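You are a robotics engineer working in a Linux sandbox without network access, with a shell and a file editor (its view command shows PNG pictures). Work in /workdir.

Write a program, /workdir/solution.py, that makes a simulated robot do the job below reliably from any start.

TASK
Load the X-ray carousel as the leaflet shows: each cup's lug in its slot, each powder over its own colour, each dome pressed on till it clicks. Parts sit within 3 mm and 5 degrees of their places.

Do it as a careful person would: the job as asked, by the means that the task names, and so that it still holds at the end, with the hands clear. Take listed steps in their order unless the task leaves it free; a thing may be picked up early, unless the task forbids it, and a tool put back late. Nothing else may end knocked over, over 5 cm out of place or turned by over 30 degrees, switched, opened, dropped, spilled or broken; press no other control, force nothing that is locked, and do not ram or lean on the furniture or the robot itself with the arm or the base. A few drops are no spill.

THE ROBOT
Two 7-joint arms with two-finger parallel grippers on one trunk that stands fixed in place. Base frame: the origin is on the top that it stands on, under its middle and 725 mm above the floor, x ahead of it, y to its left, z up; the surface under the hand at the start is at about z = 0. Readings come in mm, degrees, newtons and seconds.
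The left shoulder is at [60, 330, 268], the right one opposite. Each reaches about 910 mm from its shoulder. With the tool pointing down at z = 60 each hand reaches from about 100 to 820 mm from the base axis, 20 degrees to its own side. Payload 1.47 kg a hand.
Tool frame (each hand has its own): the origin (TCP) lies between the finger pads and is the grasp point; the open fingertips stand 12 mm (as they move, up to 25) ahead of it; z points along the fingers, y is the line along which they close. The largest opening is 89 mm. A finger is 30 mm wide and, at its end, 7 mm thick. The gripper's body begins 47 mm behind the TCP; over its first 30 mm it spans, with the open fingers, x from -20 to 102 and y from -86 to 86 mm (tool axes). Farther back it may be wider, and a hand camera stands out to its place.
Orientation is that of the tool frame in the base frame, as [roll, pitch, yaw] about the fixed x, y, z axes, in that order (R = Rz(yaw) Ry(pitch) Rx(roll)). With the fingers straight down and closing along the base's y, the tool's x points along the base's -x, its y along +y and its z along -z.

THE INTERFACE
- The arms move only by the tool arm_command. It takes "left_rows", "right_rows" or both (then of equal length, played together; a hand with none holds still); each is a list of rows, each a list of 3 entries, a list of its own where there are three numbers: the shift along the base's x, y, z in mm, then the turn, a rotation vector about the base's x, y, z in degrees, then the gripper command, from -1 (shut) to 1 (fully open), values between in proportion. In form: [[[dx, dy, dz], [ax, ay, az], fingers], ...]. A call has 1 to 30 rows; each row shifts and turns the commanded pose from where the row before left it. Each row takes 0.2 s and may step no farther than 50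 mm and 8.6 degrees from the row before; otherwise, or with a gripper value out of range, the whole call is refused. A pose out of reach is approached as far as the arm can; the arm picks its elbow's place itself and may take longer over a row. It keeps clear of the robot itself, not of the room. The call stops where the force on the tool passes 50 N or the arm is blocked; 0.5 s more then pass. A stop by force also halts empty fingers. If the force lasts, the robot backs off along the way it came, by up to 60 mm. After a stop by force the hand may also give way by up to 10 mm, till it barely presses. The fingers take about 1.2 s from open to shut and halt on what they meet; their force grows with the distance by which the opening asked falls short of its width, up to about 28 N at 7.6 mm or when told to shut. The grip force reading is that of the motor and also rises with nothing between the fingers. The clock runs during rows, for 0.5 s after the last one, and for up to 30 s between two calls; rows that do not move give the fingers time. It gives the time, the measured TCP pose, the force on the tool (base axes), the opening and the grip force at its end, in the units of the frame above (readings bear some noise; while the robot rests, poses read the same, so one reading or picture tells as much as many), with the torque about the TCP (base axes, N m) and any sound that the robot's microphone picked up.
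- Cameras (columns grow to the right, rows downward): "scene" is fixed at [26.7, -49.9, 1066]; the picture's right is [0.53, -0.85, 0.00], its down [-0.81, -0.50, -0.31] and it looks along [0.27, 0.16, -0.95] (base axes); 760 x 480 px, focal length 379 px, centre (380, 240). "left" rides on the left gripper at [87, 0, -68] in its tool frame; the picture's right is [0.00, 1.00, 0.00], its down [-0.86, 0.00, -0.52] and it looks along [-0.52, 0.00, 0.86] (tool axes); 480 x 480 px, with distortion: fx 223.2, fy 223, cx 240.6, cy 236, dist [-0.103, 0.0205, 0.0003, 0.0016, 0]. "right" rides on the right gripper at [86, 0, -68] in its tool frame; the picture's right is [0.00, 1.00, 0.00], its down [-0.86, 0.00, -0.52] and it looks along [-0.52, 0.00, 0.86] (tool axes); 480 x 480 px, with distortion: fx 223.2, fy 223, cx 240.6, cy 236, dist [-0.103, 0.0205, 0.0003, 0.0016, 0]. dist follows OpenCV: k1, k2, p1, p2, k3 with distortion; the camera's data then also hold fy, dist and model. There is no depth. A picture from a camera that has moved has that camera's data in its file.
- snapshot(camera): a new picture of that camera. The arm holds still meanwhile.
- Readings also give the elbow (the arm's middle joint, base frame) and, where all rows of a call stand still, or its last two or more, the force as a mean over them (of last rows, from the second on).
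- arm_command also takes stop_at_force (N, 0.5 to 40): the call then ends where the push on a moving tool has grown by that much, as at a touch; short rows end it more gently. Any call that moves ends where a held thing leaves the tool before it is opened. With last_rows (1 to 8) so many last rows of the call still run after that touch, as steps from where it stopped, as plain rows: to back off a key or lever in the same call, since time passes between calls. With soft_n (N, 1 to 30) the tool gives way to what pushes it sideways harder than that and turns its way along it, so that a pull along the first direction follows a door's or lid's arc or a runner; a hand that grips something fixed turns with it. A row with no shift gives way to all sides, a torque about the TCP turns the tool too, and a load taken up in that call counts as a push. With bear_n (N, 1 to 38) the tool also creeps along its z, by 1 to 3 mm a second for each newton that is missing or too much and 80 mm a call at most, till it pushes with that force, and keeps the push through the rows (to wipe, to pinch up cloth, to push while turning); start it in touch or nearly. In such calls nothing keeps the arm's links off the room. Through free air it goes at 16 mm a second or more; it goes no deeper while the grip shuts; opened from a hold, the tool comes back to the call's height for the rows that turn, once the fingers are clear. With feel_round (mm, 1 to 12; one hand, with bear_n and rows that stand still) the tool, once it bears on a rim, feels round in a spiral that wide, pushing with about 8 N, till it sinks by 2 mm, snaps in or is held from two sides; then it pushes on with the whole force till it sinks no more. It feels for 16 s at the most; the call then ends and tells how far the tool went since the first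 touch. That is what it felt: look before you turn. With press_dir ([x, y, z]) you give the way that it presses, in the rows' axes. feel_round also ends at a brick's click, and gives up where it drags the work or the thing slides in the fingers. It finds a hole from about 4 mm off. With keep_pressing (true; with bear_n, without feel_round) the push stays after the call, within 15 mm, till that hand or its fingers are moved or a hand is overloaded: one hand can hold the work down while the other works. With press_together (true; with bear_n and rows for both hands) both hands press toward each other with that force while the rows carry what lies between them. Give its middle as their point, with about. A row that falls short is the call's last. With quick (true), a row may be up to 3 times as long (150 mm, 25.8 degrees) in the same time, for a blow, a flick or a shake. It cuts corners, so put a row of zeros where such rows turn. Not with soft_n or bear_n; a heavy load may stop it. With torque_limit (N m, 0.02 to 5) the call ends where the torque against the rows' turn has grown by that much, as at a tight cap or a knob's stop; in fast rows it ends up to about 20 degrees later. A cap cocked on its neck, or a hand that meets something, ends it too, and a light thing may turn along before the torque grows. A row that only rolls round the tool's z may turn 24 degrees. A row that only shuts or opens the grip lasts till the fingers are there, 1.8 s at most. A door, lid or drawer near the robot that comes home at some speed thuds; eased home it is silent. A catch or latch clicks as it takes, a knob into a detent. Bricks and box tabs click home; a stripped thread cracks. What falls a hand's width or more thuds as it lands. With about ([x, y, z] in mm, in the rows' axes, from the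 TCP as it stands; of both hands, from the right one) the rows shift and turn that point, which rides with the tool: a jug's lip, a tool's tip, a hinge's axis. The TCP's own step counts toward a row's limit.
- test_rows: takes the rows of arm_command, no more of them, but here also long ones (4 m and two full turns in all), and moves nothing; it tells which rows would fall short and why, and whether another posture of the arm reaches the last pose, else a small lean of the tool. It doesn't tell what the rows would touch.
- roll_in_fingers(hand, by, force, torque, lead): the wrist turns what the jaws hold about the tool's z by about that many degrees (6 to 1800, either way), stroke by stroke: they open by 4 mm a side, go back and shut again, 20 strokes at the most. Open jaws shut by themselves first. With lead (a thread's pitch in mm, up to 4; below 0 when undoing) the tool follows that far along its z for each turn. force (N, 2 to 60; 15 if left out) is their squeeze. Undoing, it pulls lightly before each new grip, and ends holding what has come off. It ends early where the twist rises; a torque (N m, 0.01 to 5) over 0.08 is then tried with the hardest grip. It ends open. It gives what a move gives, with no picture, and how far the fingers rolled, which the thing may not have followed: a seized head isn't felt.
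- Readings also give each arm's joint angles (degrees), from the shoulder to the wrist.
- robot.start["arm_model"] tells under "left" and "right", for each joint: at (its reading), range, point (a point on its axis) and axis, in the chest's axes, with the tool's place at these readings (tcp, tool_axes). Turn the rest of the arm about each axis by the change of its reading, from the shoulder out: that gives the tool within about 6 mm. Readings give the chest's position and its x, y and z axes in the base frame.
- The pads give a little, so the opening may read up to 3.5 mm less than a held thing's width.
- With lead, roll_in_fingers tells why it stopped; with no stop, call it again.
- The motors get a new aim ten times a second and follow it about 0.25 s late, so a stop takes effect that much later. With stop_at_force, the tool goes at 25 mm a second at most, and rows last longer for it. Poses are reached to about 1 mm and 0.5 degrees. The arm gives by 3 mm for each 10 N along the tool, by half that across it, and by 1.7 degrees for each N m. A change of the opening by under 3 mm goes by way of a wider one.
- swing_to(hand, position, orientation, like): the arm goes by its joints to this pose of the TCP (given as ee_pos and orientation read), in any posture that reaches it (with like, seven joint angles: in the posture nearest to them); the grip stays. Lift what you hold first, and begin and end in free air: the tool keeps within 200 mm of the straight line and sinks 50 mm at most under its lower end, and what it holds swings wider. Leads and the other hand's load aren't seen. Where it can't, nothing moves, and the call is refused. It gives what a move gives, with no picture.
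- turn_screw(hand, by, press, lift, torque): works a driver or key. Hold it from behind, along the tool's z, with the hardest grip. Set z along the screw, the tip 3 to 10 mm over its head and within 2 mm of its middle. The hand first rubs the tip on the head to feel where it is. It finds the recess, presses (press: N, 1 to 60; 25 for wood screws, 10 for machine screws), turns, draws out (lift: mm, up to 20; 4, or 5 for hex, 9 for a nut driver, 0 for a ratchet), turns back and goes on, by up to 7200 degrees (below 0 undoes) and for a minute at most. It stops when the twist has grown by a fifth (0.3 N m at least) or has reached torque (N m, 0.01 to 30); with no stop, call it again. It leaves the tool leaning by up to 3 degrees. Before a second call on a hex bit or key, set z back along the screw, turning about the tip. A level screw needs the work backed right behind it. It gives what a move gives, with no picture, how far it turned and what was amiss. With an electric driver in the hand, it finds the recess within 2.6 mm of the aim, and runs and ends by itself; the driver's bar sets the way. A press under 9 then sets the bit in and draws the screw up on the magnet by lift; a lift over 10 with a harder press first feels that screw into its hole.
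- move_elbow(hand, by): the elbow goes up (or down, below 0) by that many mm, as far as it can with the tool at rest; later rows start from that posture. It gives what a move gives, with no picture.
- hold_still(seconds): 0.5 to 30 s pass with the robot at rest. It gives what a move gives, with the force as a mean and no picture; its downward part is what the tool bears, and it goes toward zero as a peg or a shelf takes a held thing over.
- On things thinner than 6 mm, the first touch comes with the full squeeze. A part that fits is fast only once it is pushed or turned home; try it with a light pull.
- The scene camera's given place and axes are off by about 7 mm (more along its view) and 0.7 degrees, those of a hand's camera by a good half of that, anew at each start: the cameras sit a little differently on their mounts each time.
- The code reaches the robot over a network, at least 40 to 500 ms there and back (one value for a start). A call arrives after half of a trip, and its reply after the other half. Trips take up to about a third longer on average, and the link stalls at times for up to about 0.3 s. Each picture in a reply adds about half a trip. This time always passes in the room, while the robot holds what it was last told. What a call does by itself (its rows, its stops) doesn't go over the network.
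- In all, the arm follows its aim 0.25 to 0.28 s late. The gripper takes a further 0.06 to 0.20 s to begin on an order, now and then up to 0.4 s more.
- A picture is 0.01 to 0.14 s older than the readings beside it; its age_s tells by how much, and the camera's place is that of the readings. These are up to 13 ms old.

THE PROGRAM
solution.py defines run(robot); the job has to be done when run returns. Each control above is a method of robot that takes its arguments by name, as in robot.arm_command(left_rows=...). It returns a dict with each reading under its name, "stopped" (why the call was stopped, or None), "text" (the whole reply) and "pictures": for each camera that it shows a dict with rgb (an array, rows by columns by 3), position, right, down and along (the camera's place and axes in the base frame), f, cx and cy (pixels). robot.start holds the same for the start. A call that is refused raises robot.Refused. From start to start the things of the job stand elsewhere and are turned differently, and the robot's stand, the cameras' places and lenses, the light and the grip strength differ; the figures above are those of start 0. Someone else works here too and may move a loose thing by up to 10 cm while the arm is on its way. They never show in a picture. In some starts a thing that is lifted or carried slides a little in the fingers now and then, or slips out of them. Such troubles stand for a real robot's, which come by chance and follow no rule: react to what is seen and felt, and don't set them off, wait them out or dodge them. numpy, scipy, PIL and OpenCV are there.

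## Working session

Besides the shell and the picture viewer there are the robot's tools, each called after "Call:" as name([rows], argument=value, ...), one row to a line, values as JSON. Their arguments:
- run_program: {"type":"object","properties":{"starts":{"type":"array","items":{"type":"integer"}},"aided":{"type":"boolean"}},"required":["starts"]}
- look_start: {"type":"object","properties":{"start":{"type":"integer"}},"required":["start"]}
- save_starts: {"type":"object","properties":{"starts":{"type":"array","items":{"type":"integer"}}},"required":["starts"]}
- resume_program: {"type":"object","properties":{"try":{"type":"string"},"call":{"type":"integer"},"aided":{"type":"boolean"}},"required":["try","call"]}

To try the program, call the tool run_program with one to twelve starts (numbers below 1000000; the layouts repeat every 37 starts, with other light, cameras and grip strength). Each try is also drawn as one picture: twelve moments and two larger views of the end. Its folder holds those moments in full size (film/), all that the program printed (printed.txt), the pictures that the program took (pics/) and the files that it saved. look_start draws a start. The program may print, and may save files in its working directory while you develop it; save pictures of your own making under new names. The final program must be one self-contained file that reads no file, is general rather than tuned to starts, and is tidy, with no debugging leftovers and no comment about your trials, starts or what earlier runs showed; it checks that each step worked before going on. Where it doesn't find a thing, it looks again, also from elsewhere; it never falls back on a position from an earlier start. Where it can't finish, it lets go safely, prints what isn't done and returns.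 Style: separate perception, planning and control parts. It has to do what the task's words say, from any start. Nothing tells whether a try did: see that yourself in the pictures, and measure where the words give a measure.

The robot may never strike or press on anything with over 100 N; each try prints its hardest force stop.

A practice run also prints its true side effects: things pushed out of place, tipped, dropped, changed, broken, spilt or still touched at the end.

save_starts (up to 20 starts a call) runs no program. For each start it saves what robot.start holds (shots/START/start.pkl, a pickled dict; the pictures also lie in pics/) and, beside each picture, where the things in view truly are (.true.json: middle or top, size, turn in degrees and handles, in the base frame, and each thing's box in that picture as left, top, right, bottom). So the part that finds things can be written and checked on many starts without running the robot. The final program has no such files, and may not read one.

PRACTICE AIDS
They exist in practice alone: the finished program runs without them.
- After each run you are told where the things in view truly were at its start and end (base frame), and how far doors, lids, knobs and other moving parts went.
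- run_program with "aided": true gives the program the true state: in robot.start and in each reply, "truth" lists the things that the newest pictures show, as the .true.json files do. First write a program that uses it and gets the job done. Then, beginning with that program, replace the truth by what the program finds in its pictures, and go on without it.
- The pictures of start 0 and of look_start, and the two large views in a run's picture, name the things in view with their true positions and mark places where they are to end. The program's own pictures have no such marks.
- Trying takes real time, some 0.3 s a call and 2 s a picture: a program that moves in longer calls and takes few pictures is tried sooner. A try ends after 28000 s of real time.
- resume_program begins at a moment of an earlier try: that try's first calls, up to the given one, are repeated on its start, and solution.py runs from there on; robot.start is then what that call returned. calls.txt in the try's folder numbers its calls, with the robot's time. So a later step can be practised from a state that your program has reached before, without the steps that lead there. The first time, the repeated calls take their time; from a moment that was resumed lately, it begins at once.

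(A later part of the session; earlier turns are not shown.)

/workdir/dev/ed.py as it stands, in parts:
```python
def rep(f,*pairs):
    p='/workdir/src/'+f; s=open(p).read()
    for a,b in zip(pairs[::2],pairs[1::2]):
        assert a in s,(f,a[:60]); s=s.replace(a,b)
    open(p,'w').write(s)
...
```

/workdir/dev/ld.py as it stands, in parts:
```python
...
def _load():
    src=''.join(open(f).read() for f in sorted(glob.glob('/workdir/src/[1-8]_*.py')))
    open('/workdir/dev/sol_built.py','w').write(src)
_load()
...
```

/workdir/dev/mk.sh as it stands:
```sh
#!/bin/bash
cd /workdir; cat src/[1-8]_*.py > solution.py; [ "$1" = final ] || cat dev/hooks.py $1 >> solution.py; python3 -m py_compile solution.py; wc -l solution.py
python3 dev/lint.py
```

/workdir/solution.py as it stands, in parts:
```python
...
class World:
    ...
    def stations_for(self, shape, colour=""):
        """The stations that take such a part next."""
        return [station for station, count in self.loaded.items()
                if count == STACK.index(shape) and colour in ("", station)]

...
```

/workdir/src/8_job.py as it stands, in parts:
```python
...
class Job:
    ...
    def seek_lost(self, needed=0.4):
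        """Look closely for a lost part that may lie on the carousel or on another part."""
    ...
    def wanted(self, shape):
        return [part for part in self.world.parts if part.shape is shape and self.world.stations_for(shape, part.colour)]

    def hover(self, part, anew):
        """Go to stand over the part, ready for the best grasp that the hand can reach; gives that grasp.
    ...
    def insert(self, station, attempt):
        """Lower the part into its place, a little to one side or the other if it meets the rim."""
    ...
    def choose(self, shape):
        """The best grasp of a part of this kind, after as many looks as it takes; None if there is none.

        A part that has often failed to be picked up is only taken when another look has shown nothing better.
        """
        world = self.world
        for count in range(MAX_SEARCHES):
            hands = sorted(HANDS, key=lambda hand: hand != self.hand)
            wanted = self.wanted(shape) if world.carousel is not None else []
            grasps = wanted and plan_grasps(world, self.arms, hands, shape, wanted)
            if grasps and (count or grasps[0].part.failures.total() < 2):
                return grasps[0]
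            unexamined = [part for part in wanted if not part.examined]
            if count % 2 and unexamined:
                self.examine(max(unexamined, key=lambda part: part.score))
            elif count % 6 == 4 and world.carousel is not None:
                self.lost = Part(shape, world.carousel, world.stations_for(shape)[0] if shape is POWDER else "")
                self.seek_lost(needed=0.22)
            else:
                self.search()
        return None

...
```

```bash
cd /workdir && cat src/5_plan.py src/6_choose.py src/7_control.py
```

```text
# ======================================================================================
# Planning
# ======================================================================================

HOVER = 80.0            # how far the hand stands back from a part to look at it
PATH_MARGIN = 8.0
MAX_SWIVEL = 155.0      # of the hand camera, from pointing away from the shoulder
MAX_LUG_ANGLE = 60.0    # between a held cup's lug and the hand camera, which has to see it
MAX_SEATING_LEAN = 24.0
RELAY_COST = 120.0      # of setting a part down on the way, in rows of travel


def tool_pose(position, yaw, lean=0.0):
    """The tool with its fingers down, its camera toward yaw, and its body leaning to the camera's side."""
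    return upright(position, yaw) @ frame(turn=[180, 0, 0]) @ frame(turn=np.multiply.outer(lean, [0, -1, 0]))


def backed_off(tools, distance):
    return tools @ frame([0, 0, -distance])


def line(start, goal, step):
    """Tool poses, one a row and at most step apart, on the straight way to the goal."""
    count = int(max(length(origin(goal) - origin(start)) / step, length(turn_between(start, goal)) / 6)) + 1
    return between(start, goal, np.linspace(0, 1, count + 1)[1:])


def to_polar(hand, tools):
    """Tool poses as radius, azimuth and height about the shoulder, the camera's swivel, and the lean."""
    offset = origin(tools) - SHOULDER[hand]
    azimuth = heading(offset)
    return np.stack([length(offset[..., :2]), azimuth, origin(tools)[..., 2],
                     wrap(heading(tools[..., :3, 1]) + 90 - azimuth),
                     -np.degrees(np.arcsin(tools[..., 2, 0]))], -1)


def from_polar(hand, polar):
    radius, azimuth, z, swivel, lean = np.moveaxis(polar, -1, 0)
    position = SHOULDER[hand] * [1, 1, 0] + radius[..., None] * direction(azimuth) + z[..., None] * UP
    return tool_pose(position, azimuth + swivel, lean)


def row_count(start, end):
    """How many rows it takes at an easy pace from one polar pose to another."""
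    radius, azimuth, z, swivel, lean = np.moveaxis(end - start, -1, 0)
    arc = np.maximum(start[..., 0], end[..., 0]) * np.radians(azimuth)
    return np.hypot(np.sqrt(radius ** 2 + arc ** 2 + z ** 2) / 36, np.hypot(azimuth + swivel, lean) / 8)


def opening_for(shape):
    return 2 * shape.radius + 14


def carry_height(shape):
    """The least height of a carried part's foot that clears the carousel as it is then loaded."""
    return max(shape.seat + shape.height, KNOB_TOP) + 10


def hand_spheres(gap, shape=None, grip=None):
    """The gripper, and the part that it holds, as rows of centre and radius in the tool's frame."""
    tip, half = fingertip(gap), gap / 2
    finger = np.array([[x, half + 3.5, tip - 3.5, 3.5] for x in (-11.5, -4, 4, 11.5)]
                      + [[x, half + 5, tip - 19, 7] for x in (-8, 8)]
                      + [[0, half + 10, tip - 42, 15], [0, half + 22, tip - 65, 17],
                         [0, half + 28, tip - 85, 17], [0, 28, -90, 42]])
    body = [[0, 0, -130, 52], [0, 0, -190, 52], [0, 0, -255, 55],
            [92, 0, -78, 22], [62, 0, -105, 14], [-60, 0, -115, 16]]
    load = np.c_[apply(grip, circle(shape.radius - 4, 7, 45.0)), np.full(8, 7)] if shape else np.empty((0, 4))
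    return np.vstack([finger, finger * [1, -1, 1, 1], body, load])


def rod_distance(points, start, end):
    along = np.clip((points - start) @ (end - start) / length(end - start) ** 2, 0, 1)
    return length(points - start - along[..., None] * (end - start))


def solid_distance(excess):
    """Distance to a box or post from how far a point lies beyond its faces; below zero inside."""
    return length(np.maximum(excess, 0)) + np.minimum(excess.max(-1), 0)


class Space:
    """The room that one hand has to move in."""

    def __init__(self, world, arms, hand, spheres, without=None):
        self.hand, self.spheres = hand, spheres
        self.leaflet, self.leaflet_error = world.leaflet, world.leaflet_error
        self.posts = np.array([[*place[:2], radius, top] for place, radius, top in standing_things(world, without)])
        self.fences = room_fences(world)
        other = arms[OTHER[hand]]
        wrist, palm, camera = apply(other.tool, np.array([[0, 0, -WRIST_BACK], [0, 0, -40], [92, 0, -78]]))
        self.rods = [(*MAST, 25), (SHOULDER[OTHER[hand]], other.elbow, 95), (other.elbow, wrist, 90),
                     (wrist, palm, 85), (palm, camera, 35)]

    def slack(self, tools, floor=0.0):
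        """For each tool pose, the distance to each obstacle and to each limit of the arm."""
        centres = apply(tools, self.spheres[:, :3])
        z = centres[..., 2:]
        beside = length(centres[..., None, :2] - self.posts[:, :2]) - self.posts[:, 2]
        across, back, _ = np.moveaxis((centres - origin(self.leaflet)) @ self.leaflet[:3, :3], -1, 0)
        _, depth, height = leaflet_point(0, LEAFLET_LENGTH)
        sheet = np.stack([np.abs(across) - LEAFLET_HALF_WIDTH, np.maximum(
            z[..., 0] - height, (z[..., 0] * depth - back * height) / LEAFLET_LENGTH)], -1)
        plate = np.maximum(MAST_PLATE[0] - centres, centres - MAST_PLATE[1])
        walls = [np.maximum((limits - centres @ normals.T).min(-1), z[..., 0] - top)
                 for normals, limits, top in self.fences]
        distances = np.concatenate([
            z - floor, solid_distance(np.stack([beside, z - self.posts[:, 3]], -1)),
            np.stack([solid_distance(sheet) - self.leaflet_error, solid_distance(plate) - 4, *walls,
                      *(rod_distance(centres, start, end) - radius for start, end, radius in self.rods)], -1)], -1)
        return np.concatenate([(distances - self.spheres[:, 3:]).min(-2), reach_slack(self.hand, tools)], -1)

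    def clearance(self, tools, floor=0.0):
        return self.slack(tools, floor).min(-1)

    def over_things(self, polar):
        """Whether a part carried at these polar poses hangs over something."""
        places = SHOULDER[self.hand] + polar[..., :1] * direction(polar[..., 1])
        return np.any([np.hypot(places[..., 0] - x, places[..., 1] - y) < radius + CUP.radius + 8
                       for x, y, radius, _ in self.posts], 0)


def standing_things(world, without):
    """Place, radius and height of all round things, but for one part or station."""
    yield MAST[0], MAST_FOOT_RADIUS + 3, MAST_FOOT_TOP
    for shoulder in SHOULDER.values():
        yield shoulder, FLANGE_RADIUS + 3, FLANGE_TOP + 3
        yield shoulder, 58, 340
    for part in world.parts:
        if part is not without and part.error < 10 and part.score > 0.35:
            yield origin(part.pose), part.shape.radius, origin(part.pose)[2] + part.shape.height
            if part.lug_seen:
                yield apply(part.pose, np.array([[LUG_END - 4, 0, 0]]))[0], 5, origin(part.pose)[2] + LUG_TOP
    if world.carousel is not None:
        yield origin(world.carousel), PLATE_RADIUS, PLATE_TOP
        yield origin(world.carousel), KNOB_RADIUS, KNOB_TOP
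        for colour in STATIONS:
            if colour != without:
                centre = origin(world.seat(colour, CUP))
                yield centre, RING_OUTER, RING_TOP
                yield centre, CUP.radius, world.stack_top(colour)


def room_fences(world):
    """Normals, limits and heights of fences inside which no wall or furnishing can be.

    The bench runs about along the leaflet. Walls can only lie beyond the leaflet, the robot and the
    parts; low things such as boxes may stand nearer, along the back.
    """
    def fence(angles, supports, top):
        normals = direction(yaw_of(world.leaflet) + np.array(angles, float))
        return normals, np.max([point @ normals.T + room for points, room in supports for point in points], 0), top

    def corners(half_width, back):
        return apply(world.leaflet, lattice([-half_width, half_width], [back], [0]))

    walls = [(corners(LEAFLET_HALF_WIDTH, 190), 10), (corners(680, -200), 0),
             (SHOULDER.values(), 220), (world.places, 160)]
    boxes = [(corners(LEAFLET_HALF_WIDTH, 50), 0), (corners(680, -200), 0), (world.places, 60)]
    return [fence([-20, 0, 20, 70, 80, 90, 100, 110, 160, 180, 200], walls, 2000),
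            fence([70, 80, 90, 100, 110], boxes, 68)]


def reach_slack(hand, tools):
    """How far the arm is from being too stretched, too folded, too near its column or too twisted at these poses."""
    knuckles = apply(tools, lattice([0], [-40, 40], [-60])) - SHOULDER[hand]
    axis = tools[..., :3, 2]
    wrist = origin(tools) - WRIST_BACK * axis - SHOULDER[hand]
    outward = unit(wrist * [1, 1, 0])
    joint = wrist - WRIST_OFFSET * unit(outward - axis * (outward * axis).sum(-1, keepdims=True))
    swivels = wrap(heading(tools[..., :3, 1]) + 90 - heading(wrist)), to_polar(hand, tools)[..., 3]
    return np.stack([ARM_LENGTH - 14 - length(joint), length(wrist[..., :2]) - 207,
                     length(knuckles[..., :2]).min(-1) - 132, np.maximum(MAX_SWIVEL - np.abs(swivels).max(0), -1)], -1)


def plan_path(space, posture, goal, rng, laden=False):
    """Tool poses, one a row, on a free way to the goal; None where none is found.

    The way is sought over random poses in between, and its legs are checked only when they are wanted.
    A laden hand goes round other things, rather than over them, where the way is not much longer.
    """
    def leg(first, second, density=1.0):
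        count = int(density * costs[first, second]) + 1
        return from_polar(space.hand, np.linspace(nodes[first], nodes[second], count + 1)[1:])

    ends = to_polar(space.hand, np.array([posture.tool, goal]))
    if abs(ends[0, 3]) > MAX_SWIVEL:
        twist = posture.joints[6] * np.sign(SHOULDER[space.hand][1])
        ends[0, 3] = twist + wrap(ends[0, 3] - twist)
    needed = np.minimum(space.slack(from_polar(space.hand, ends), CLUTTER_TOP).min(0) - 1, PATH_MARGIN)
    vias = ends[0] + (ends[1] - ends[0]) * (rng.uniform(-0.2, 1.2, (500, 1)) + rng.normal(0, 0.25, (500, 5))).clip(0, 1)
    scatter = rng.normal(0, [130, 20, 110, 30, 4], (500, 5)) * rng.uniform(0, 1, (500, 1))
    vias += np.where([0, 0, 1, 0, 0], np.abs(scatter) * rng.integers(0, 2, (500, 1)), scatter)
    around = np.vstack([to_polar(space.hand, frame(circle(80, 0, 30.0)) @ end) for end in (posture.tool, goal)])
    around[:, 3] = np.repeat(ends[:, 3], 12) + wrap(around[:, 3] - np.repeat(ends[:, 3], 12))
    vias = np.vstack([around, vias])
    nodes = np.vstack([ends, vias[space.clearance(from_polar(space.hand, vias), CLUTTER_TOP) > PATH_MARGIN][:150]])
    costs = row_count(nodes[:, None], nodes[None]) + 0.01
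    graph, checked = costs + 1 + 0.05 * np.maximum(nodes[:, 2] - ends[:, 2].max(), 0), set()
    if laden:
        graph += 3 * costs * space.over_things(np.linspace(nodes[:, None], nodes[None], 25)[1::2]).mean(0)
    for _ in range(900):
        _, previous = dijkstra(graph, indices=0, return_predecessors=True)
        if previous[1] < 0:
            break
        route = [1]
        while route[0] != 0:
            route.insert(0, previous[route[0]])
        legs = list(zip(route, route[1:]))
        for pair in set(legs) - checked:
            checked.add(pair)
            if (space.slack(leg(*pair, density=2.5), CLUTTER_TOP) < needed).any():
                graph[pair] = 0
        if all(graph[pair] for pair in legs):
            return np.concatenate([leg(*pair) for pair in legs])
    return None


# ---- Choosing grasps, places and viewpoints -----------------------------------------------

class Grasp(NamedTuple):
    """A way to pick up a part. Without a station, the part has to be set down somewhere handier."""
    cost: float
    hand: str
    part: Part
    tool: np.ndarray
    station: str


def pose_cost(space, tools):
    """What speaks against working at these poses, counted in rows of travel; infinite if they are blocked."""
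    room = reach_slack(space.hand, tools).min(-1)
    reached = room > 1
    room[reached] = np.min([space.clearance(backed_off(tools[reached], share * HOVER), floor=-99)
                            for share in (0, 0.3, 0.6, 1)], 0)
    radius, _, _, swivel, lean = to_polar(space.hand, tools).T
    apart = length((origin(backed_off(tools, WRIST_BACK)) - SHOULDER[OTHER[space.hand]])[:, :2])
    cost = 2 * np.maximum(10 - room, 0) + np.maximum(radius - 520, 0) / 12 + np.maximum(300 - apart, 0) / 2 \
        + (swivel / 70) ** 2 + 1.5 * np.abs(lean)
    return np.where(room > 1, cost, np.inf)


def grip_poses(shape, yaws, leans):
    """Tool poses, in a part's frame, that take it by its wall. A leaning tool grips near its tips' low corner."""
    off_centre = np.clip(leans / 2, -7, 7)
    lowest = np.where((np.abs(leans) <= MAX_SEATING_LEAN) | (shape is CUP), shape.free, DOME.free)
    height = lowest + (FINGER_HALF_WIDTH - np.abs(off_centre)) * np.abs(np.sin(np.radians(leans)))
    to_tcp = np.stack(np.broadcast_arrays(-off_centre, 0, -fingertip(2 * shape.radius)), -1)
    return tool_pose(np.multiply.outer(height, UP), yaws, leans) @ frame(to_tcp)


def hand_grasps(world, arms, hand, shape, parts):
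    """The grasps by which one hand can lift these parts, each with every station that it can then serve."""
    yaws, leans = lattice(np.arange(-180, 180, 10), np.arange(-36, 37, 6)).T
    holds, spheres = grip_poses(shape, yaws, leans), hand_spheres(opening_for(shape))
    lug_angles = np.abs(yaws) * (shape is CUP)
    seatable = (np.abs(leans) <= MAX_SEATING_LEAN) & (lug_angles <= MAX_LUG_ANGLE)
    same_grip = np.eye(seatable.sum()) if shape is CUP else leans[seatable, None] == leans[seatable]
    seatings = {}
    for station in world.stations_for(shape):
        seats = world.seat(station, shape) @ holds[seatable]
        cost = pose_cost(Space(world, arms, hand, spheres, station), seats) + (lug_angles[seatable] / 18) ** 2
        seatings[station] = to_polar(hand, seats), np.where(same_grip, cost, np.inf)
    for part in parts:
        tools = part.pose @ holds
        polar = to_polar(hand, tools)
        picking = pose_cost(Space(world, arms, hand, spheres, part), tools) \
            + row_count(to_polar(hand, arms[hand].tool), polar)
        relaying = picking + RELAY_COST * (1 + part.relays * part.standing)
        yield from (Grasp(cost, hand, part, tool, "") for cost, tool in zip(relaying, tools))
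        for station in world.stations_for(shape, part.colour) if part.standing else ():
            seats, seating = seatings[station]
            costs = picking[seatable] + (seating + row_count(polar[seatable, None], seats)).min(1)
            yield from (Grasp(cost, hand, part, tool, station) for cost, tool in zip(costs, tools[seatable]))


def plan_grasps(world, arms, hands, shape, parts):
    """The possible grasps of these parts, the best first.

    A part that lies on something goes before all others. Doubtful parts, and any hand but the first, cost extra.
    """
    def rank(grasp):
        return grasp.cost + 30 * (grasp.hand != hands[0]) + 150 * max(0.45 - grasp.part.score, 0) \
            + 70 * grasp.part.failures[grasp.hand] + 2 * RELAY_COST * grasp.part.standing

    grasps = [grasp for hand in hands
              for grasp in hand_grasps(world, left_alone(world, arms, hand), hand, shape, parts)]
    return sorted((grasp for grasp in grasps if np.isfinite(grasp.cost)), key=rank)


def left_alone(world, arms, hand):
    """Both arms' postures as they will be when the other one is parked."""
    other = OTHER[hand]
    tool = next(iter(plan_parking(world, arms, other)), arms[other].tool)
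    return {hand: arms[hand], other: arms[other]._replace(tool=tool, elbow=SHOULDER[other] + 290 * UP)}


def cheapest_first(poses, costs):
    return [poses[index] for index in np.argsort(costs) if np.isfinite(costs[index])]


def plan_seating(world, arms, hand, station, shape, grip):
    """Tool poses that put the held part in its place, the best first."""
    turns = upright(yaw=np.zeros(1) if shape is CUP else np.arange(0, 360, 10.0))
    seats = world.seat(station, shape) @ turns @ np.linalg.inv(grip)
    space = Space(world, arms, hand, hand_spheres(opening_for(shape)), station)
    return cheapest_first(seats, pose_cost(space, seats)
                          + row_count(to_polar(hand, arms[hand].tool), to_polar(hand, seats)))


def plan_feeling(seat, goal, width):
    """Tool poses at which to try a part on its seat: the goal, then a little to each side and turned a little."""
    moves = width * np.array([[0, 0, 0, 0], [0.7, 0.3, 0, 1.3], [-0.7, -0.3, 0, -1.3],
                              [-0.3, 0.7, 0, 2.0], [0.3, -0.7, 0, -2.0]])
    pivot = upright(origin(seat), yaw_of(goal))
    return pivot @ upright(moves[:, :3], moves[:, 3]) @ np.linalg.inv(pivot) @ goal


def plan_resting(world, arms, hand, shape, grip):
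    """Tool poses that stand the held part on open bench, handy for an arm that reaches the carousel."""
    def distance(point):
        return length((BENCH_CELLS - point)[:, :2])

    bench = cv2.convexHull(np.float32([*world.places, *SHOULDER.values(), origin(world.carousel)])[:, :2].copy())
    on_bench = np.array([cv2.pointPolygonTest(bench, cell[:2], False) >= 0 for cell in BENCH_CELLS])
    room = np.min([distance(origin(world.carousel)) - PLATE_RADIUS, distance(MAST[0]) - 130,
                   (origin(world.leaflet) - BENCH_CELLS) @ world.leaflet[:3, 1] - 50,
                   *(distance(origin(part.pose)) - part.shape.radius - part.error for part in world.parts)], 0)
    loader = min(HANDS, key=lambda name: length(origin(world.carousel) - SHOULDER[name]))
    costs = distance(origin(arms[hand].tool)) / 36 + distance(origin(world.carousel)) / 72 \
        + np.maximum(np.abs(distance(SHOULDER[loader]) - 430) - 170, 0) + np.maximum(75 - room, 0)
    spots = cheapest_first(BENCH_CELLS, np.where(on_bench & (room > 45), costs, np.inf))[:25]
    tools = (upright(np.reshape(spots, (-1, 1, 3)), np.arange(0, 360, 15.0)) @ np.linalg.inv(grip)).reshape(-1, 4, 4)
    space = Space(world, arms, hand, hand_spheres(opening_for(shape)))
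    return cheapest_first(tools, pose_cost(space, tools) + np.arange(len(tools)) / 60
                          + row_count(to_polar(hand, arms[hand].tool), to_polar(hand, tools)))


def free_poses(world, arms, hand, polar):
    """Those of these polar poses that are well clear of everything, and the rows to each."""
    tools = from_polar(hand, polar)
    free = Space(world, arms, hand, hand_spheres(arms[hand].gap)).clearance(tools, CLUTTER_TOP) > 2 * PATH_MARGIN
    return tools[free], row_count(to_polar(hand, arms[hand].tool), polar[free])


def plan_parking(world, arms, hand):
    """Poses in which an idle arm is out of the other's way, the best first."""
    outward = np.sign(SHOULDER[hand][1])
    tools, rows = free_poses(world, arms, hand, lattice(
        [260, 320], outward * np.arange(-60, 61, 10), [300, 360], np.arange(-120, 121, 30), [0]))
    busiest = (SHOULDER[OTHER[hand]] + origin(world.leaflet)) / 2
    return cheapest_first(tools, rows - length((origin(tools) - busiest)[:, :2]) / 8)


def foresee(view, tool, tools):
    """The views that a hand camera, now at tool, would have from other tool poses."""
    for pose in tools @ np.linalg.inv(tool) @ view.pose:
        moved = copy(view)
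        moved.pose = pose
        yield moved


def plan_search(world, arms, views, busy_hand, rng):
    """Hands and poses from which most of the doubtful bench shows, the best first."""
    weights = world.doubt * bench_prior(world, BENCH_CELLS)
    options = []
    for hand, view in views.items():
        grid = lattice([260, 400, 540], np.arange(-100, 101, 25), [170, 320], [-110, 0, 110], [0])
        tools, rows = free_poses(world, arms, hand, grid + rng.uniform(-1, 1, grid.shape) * [30, 12, 20, 25, 0])
        gains = np.array([weights @ cell_quality(seen) for seen in foresee(view, arms[hand].tool, tools)])
        worth = gains / (rows + (60 if hand == busy_hand else 100))
        options += [(value, hand, tool) for value, tool in zip(worth, tools)]
    return [option[1:] for option in sorted(options, key=lambda option: -option[0])]


def plan_overview(world, arms, hand, mount):
    """Poses that bring the hand's camera over the carousel without turning the tool, the best first."""
    tool = arms[hand].tool
    shift = (origin(world.carousel) - origin(tool @ mount)) * [1, 1, 0]
    tools = frame(lattice([1, 0.7, 0.4, 0], [30, 80, 130]) @ [shift, UP]) @ tool
    return free_poses(world, arms, hand, to_polar(hand, tools))[0]


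def plan_inspection(world, arms, hand, view, centre, side, height):
    """Poses from which the hand camera, swivelled to one side or none, sees all round a point; the best first."""
    swivel = 115 * side
    outward = direction(heading(centre - SHOULDER[hand]) + swivel)
    wished = to_polar(hand, tool_pose(centre + 30 * outward + height * UP, 0))
    wished[3] = swivel
    polar = wished + lattice([-160, -120, -80, -40, 0, 40, 80], [-8, 0, 8], [0, 40], np.arange(-60, 61, 20), [0])
    tools, _ = free_poses(world, arms, hand, polar)
    around = centre + circle(RING_CIRCLE + 15, RING_TOP)
    shown = np.array([seen.shows(around).mean() for seen in foresee(view, arms[hand].tool, tools)])
    return cheapest_first(tools, row_count(wished, to_polar(hand, tools)) + 40 * np.maximum(0.8 - shown, 0))


# ======================================================================================
# Control
# ======================================================================================

PRESS_FORCES = (8, 16, 26, 34)


class Arms:
    """The arms' last readings, and the moves that they make."""

    def __init__(self, robot):
        self.robot, self.reading = robot, robot.start
        self.aims = {hand: self[hand].tool for hand in HANDS}       # the poses from which rows count
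        self.openings = dict.fromkeys(HANDS, FULL_GAP)
        self.clicked = False

    def __getitem__(self, hand):
        position, angles, elbow, joints, gap = (np.array(self.reading[f"{hand}_{name}"], float) for name in (
            "ee_pos", "orientation", "elbow", "joint angles", "finger_gap"))
        turn = Rotation.from_euler("xyz", angles, degrees=True).as_rotvec(degrees=True)
        return Posture(frame(position, turn), elbow, joints, float(gap))

    def take_reading(self, hand, reading, aim=None):
        """Keep a reply. The joints have some play, so an aim that was about reached is trusted over it."""
        self.reading = reading
        self.clicked |= any(sound in str(reading.get("heard")) for sound in ("snap", "click"))
        tool = self[hand].tool
        reached = aim is not None and not reading["stopped"] and length(origin(tool) - origin(aim)) < 4
        self.aims[hand] = between(aim, tool, 0.25) if reached else tool

    def rows(self, hand, poses):
        fingers = 2 * self.openings[hand] / FULL_GAP - 1
        return [[(origin(end) - origin(start)).tolist(), turn_between(start, end).tolist(), fingers]
                for start, end in zip([self.aims[hand], *poses], poses)]

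    def can_follow(self, hand, poses):
        some = poses[::-(len(poses) // 30 + 1)][::-1]
        try:
            return "fall short" not in self.robot.test_rows(**{f"{hand}_rows": self.rows(hand, some)})["text"]
        except self.robot.Refused:
            return False

    def play(self, hand, poses, **manner):
        """Go through the poses; gives the reason if the arm stops short, else None."""
        for first in range(0, len(poses), 30):
            some = poses[first:first + 30]
            reply = self.robot.arm_command(**{f"{hand}_rows": self.rows(hand, some)}, **manner)
            self.take_reading(hand, reply, None if "bear_n" in manner else some[-1])
            if reply["stopped"]:
                return reply["stopped"].split(";")[0]
        return None

    def follow(self, hand, poses, **manner):
        """Go through the poses, and make sure of having arrived."""
        def miss():
            return length(origin(self[hand].tool) - origin(goal))

        goal = poses[-1]
        stopped = self.play(hand, [*line(self.aims[hand], poses[0], 40), *poses[1:], goal, goal], **manner)
        if not stopped and 4 < miss() < 15:
            stopped = self.play(hand, [*line(self.aims[hand], goal, 5), goal], **manner)
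        if stopped or miss() > 4:
            raise Setback(stopped or f"the {hand} hand fell short")

    def go_straight(self, hand, goal, step, **manner):
        self.follow(hand, line(self.aims[hand], goal, step), **manner)

    def set_opening(self, hand, opening):
        if opening != self.openings[hand]:
            self.openings[hand] = opening
            self.play(hand, [self.aims[hand]] * 2)

    def holds_something(self, hand):
        return self.openings[hand] == 0 and self[hand].gap > 3

    def holds(self, hand, shape):
        return self.openings[hand] == 0 and abs(self[hand].gap - 2 * shape.radius) < 3

    def height_over(self, hand, goal):
        return (origin(self[hand].tool) - origin(goal))[2]

    def touch_down(self, hand, goal, slow):
        """Lower the held part until it bears, slowly from this far over the goal on; gives its height then."""
        entry = raised(goal, slow)
        self.play(hand, [*line(self.aims[hand], entry, 5), *line(entry, raised(goal, -3), 1.3)], stop_at_force=3)
        return self.height_over(hand, goal)

    def bear_down(self, hand, force, rows, **manner):
        self.play(hand, [self.aims[hand]] * rows, bear_n=force, press_dir=[0, 0, -1], **manner)

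    def press_home(self, hand):
        """Press ever harder on the held part until it has clicked; tells whether it has."""
        for force in PRESS_FORCES:
            if not self.clicked and self.holds_something(hand):
                self.bear_down(hand, force, 5)
        return self.clicked

    def raise_elbow(self, hand):
        """Bring back an elbow that has strayed to the side; the tool stays where it is."""
        posture = self[hand]
        wrist = origin(backed_off(posture.tool, WRIST_BACK)) - SHOULDER[hand]
        if abs(direction(heading(wrist) + 90) @ (posture.elbow - SHOULDER[hand])) > 50:
            with suppress(self.robot.Refused):
                self.take_reading(hand, self.robot.move_elbow(hand=hand, by=300), self.aims[hand])

    def twisted(self, hand):
        return abs(self[hand].joints[2]) > 95

    def untwist(self, hand):
        """Bring the arm back to its plain posture, if it can get there. The tool has to be in open air."""
        side = np.sign(SHOULDER[hand][1])
        _, azimuth, _, swivel, _ = to_polar(hand, self[hand].tool)
        plain = [float(angle) for angle in (-side * azimuth, -15, 0, 130, 0, 60, side * swivel)]
        with suppress(self.robot.Refused):
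            self.take_reading(hand, self.robot.swing_to(hand=hand, position=self.reading[f"{hand}_ee_pos"],
                                                        orientation=self.reading[f"{hand}_orientation"], like=plain))
```

```bash
cd /workdir && rm -rf src_v4 && cp -r src src_v4 && cat > dev/x.py <<'EOF'
import sys
sys.path.insert(0,'/workdir/dev'); from ed import *
rep('src/8_job.py',
"""        return [part for part in self.world.parts if part.shape is shape and self.world.stations_for(shape, part.colour)]
""",
"""        return [part for part in self.world.parts
                if part.shape is shape and self.world.stations_for(shape, part.colour)]
""",
"self.seek_lost(needed=0.22)", "self.seek_lost(needed=0.3)")
EOF
cat dev/ed.py; python3 dev/x.py; dev/mk.sh final; grep -n "truth\|open(\|pickle" solution.py; tail -20 solution.py
```

```text
def rep(f,*pairs):
    p='/workdir/src/'+f; s=open(p).read()
    for a,b in zip(pairs[::2],pairs[1::2]):
        assert a in s,(f,a[:60]); s=s.replace(a,b)
    open(p,'w').write(s)
def cut(f,start,end,new):
    p='/workdir/src/'+f; s=open(p).read(); i=s.index(start); j=s.index(end,i+1) if end else len(s)
    open(p,'w').write(s[:i]+new+s[j:])
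1976 solution.py
long lines: [1699]
def spread_out(count, rng):
    """Some of the indices below count: the first ones, and then ever fewer, by chance."""
    return np.flatnonzero(rng.random(count) * np.arange(1, count + 1) < 4)[:18]


def run(robot):
    job = Job(robot)
    try:
        job.survey()
        for shape in STACK:
            job.load_all(shape)
            if job.world.stations_for(shape):
                raise Setback(f"not every {shape.name} could be put in its place")
    except Setback as setback:
        print(f"Stopping: {setback}.")
    finally:
        job.stand_down()
    undone = [f"the {shape.name} at {station}"
              for station, count in job.world.loaded.items() for shape in STACK[count:]]
    print(f"Not done: {', '.join(undone)}." if undone else "The carousel is loaded.")Traceback (most recent call last):
  File "/workdir/dev/x.py", line 3, in <module>
    rep('src/8_job.py',
    ~~~^^^^^^^^^^^^^^^^
    """        return [part for part in self.world.parts if part.shape is shape and self.world.stations_for(shape, part.colour)]
    ^^^^^^^^^^^^^^^^^^^^^^^^^^^^^^^^^^^^^^^^^^^^^^^^^^^^^^^^^^^^^^^^^^^^^^^^^^^^^^^^^^^^^^^^^^^^^^^^^^^^^^^^^^^^^^^^^^^^^^^^^^^^
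    ...<3 lines>...
    """,
    ^^^^
    "self.seek_lost(needed=0.22)", "self.seek_lost(needed=0.3)")
    ^^^^^^^^^^^^^^^^^^^^^^^^^^^^^^^^^^^^^^^^^^^^^^^^^^^^^^^^^^^^
  File "/workdir/dev/ed.py", line 2, in rep
    p='/workdir/src/'+f; s=open(p).read()
                           ~~~~^^^
FileNotFoundError: [Errno 2] No such file or directory: '/workdir/src/src/8_job.py'
```

```bash
cd /workdir && sed -i "s#'src/8_job.py'#'8_job.py'#" dev/x.py && python3 dev/x.py && dev/mk.sh final; grep -n "truth\|open(\|pickle" solution.py; cp solution.py dev/final_v1.py
```

```text
1977 solution.py
long lines: []
```

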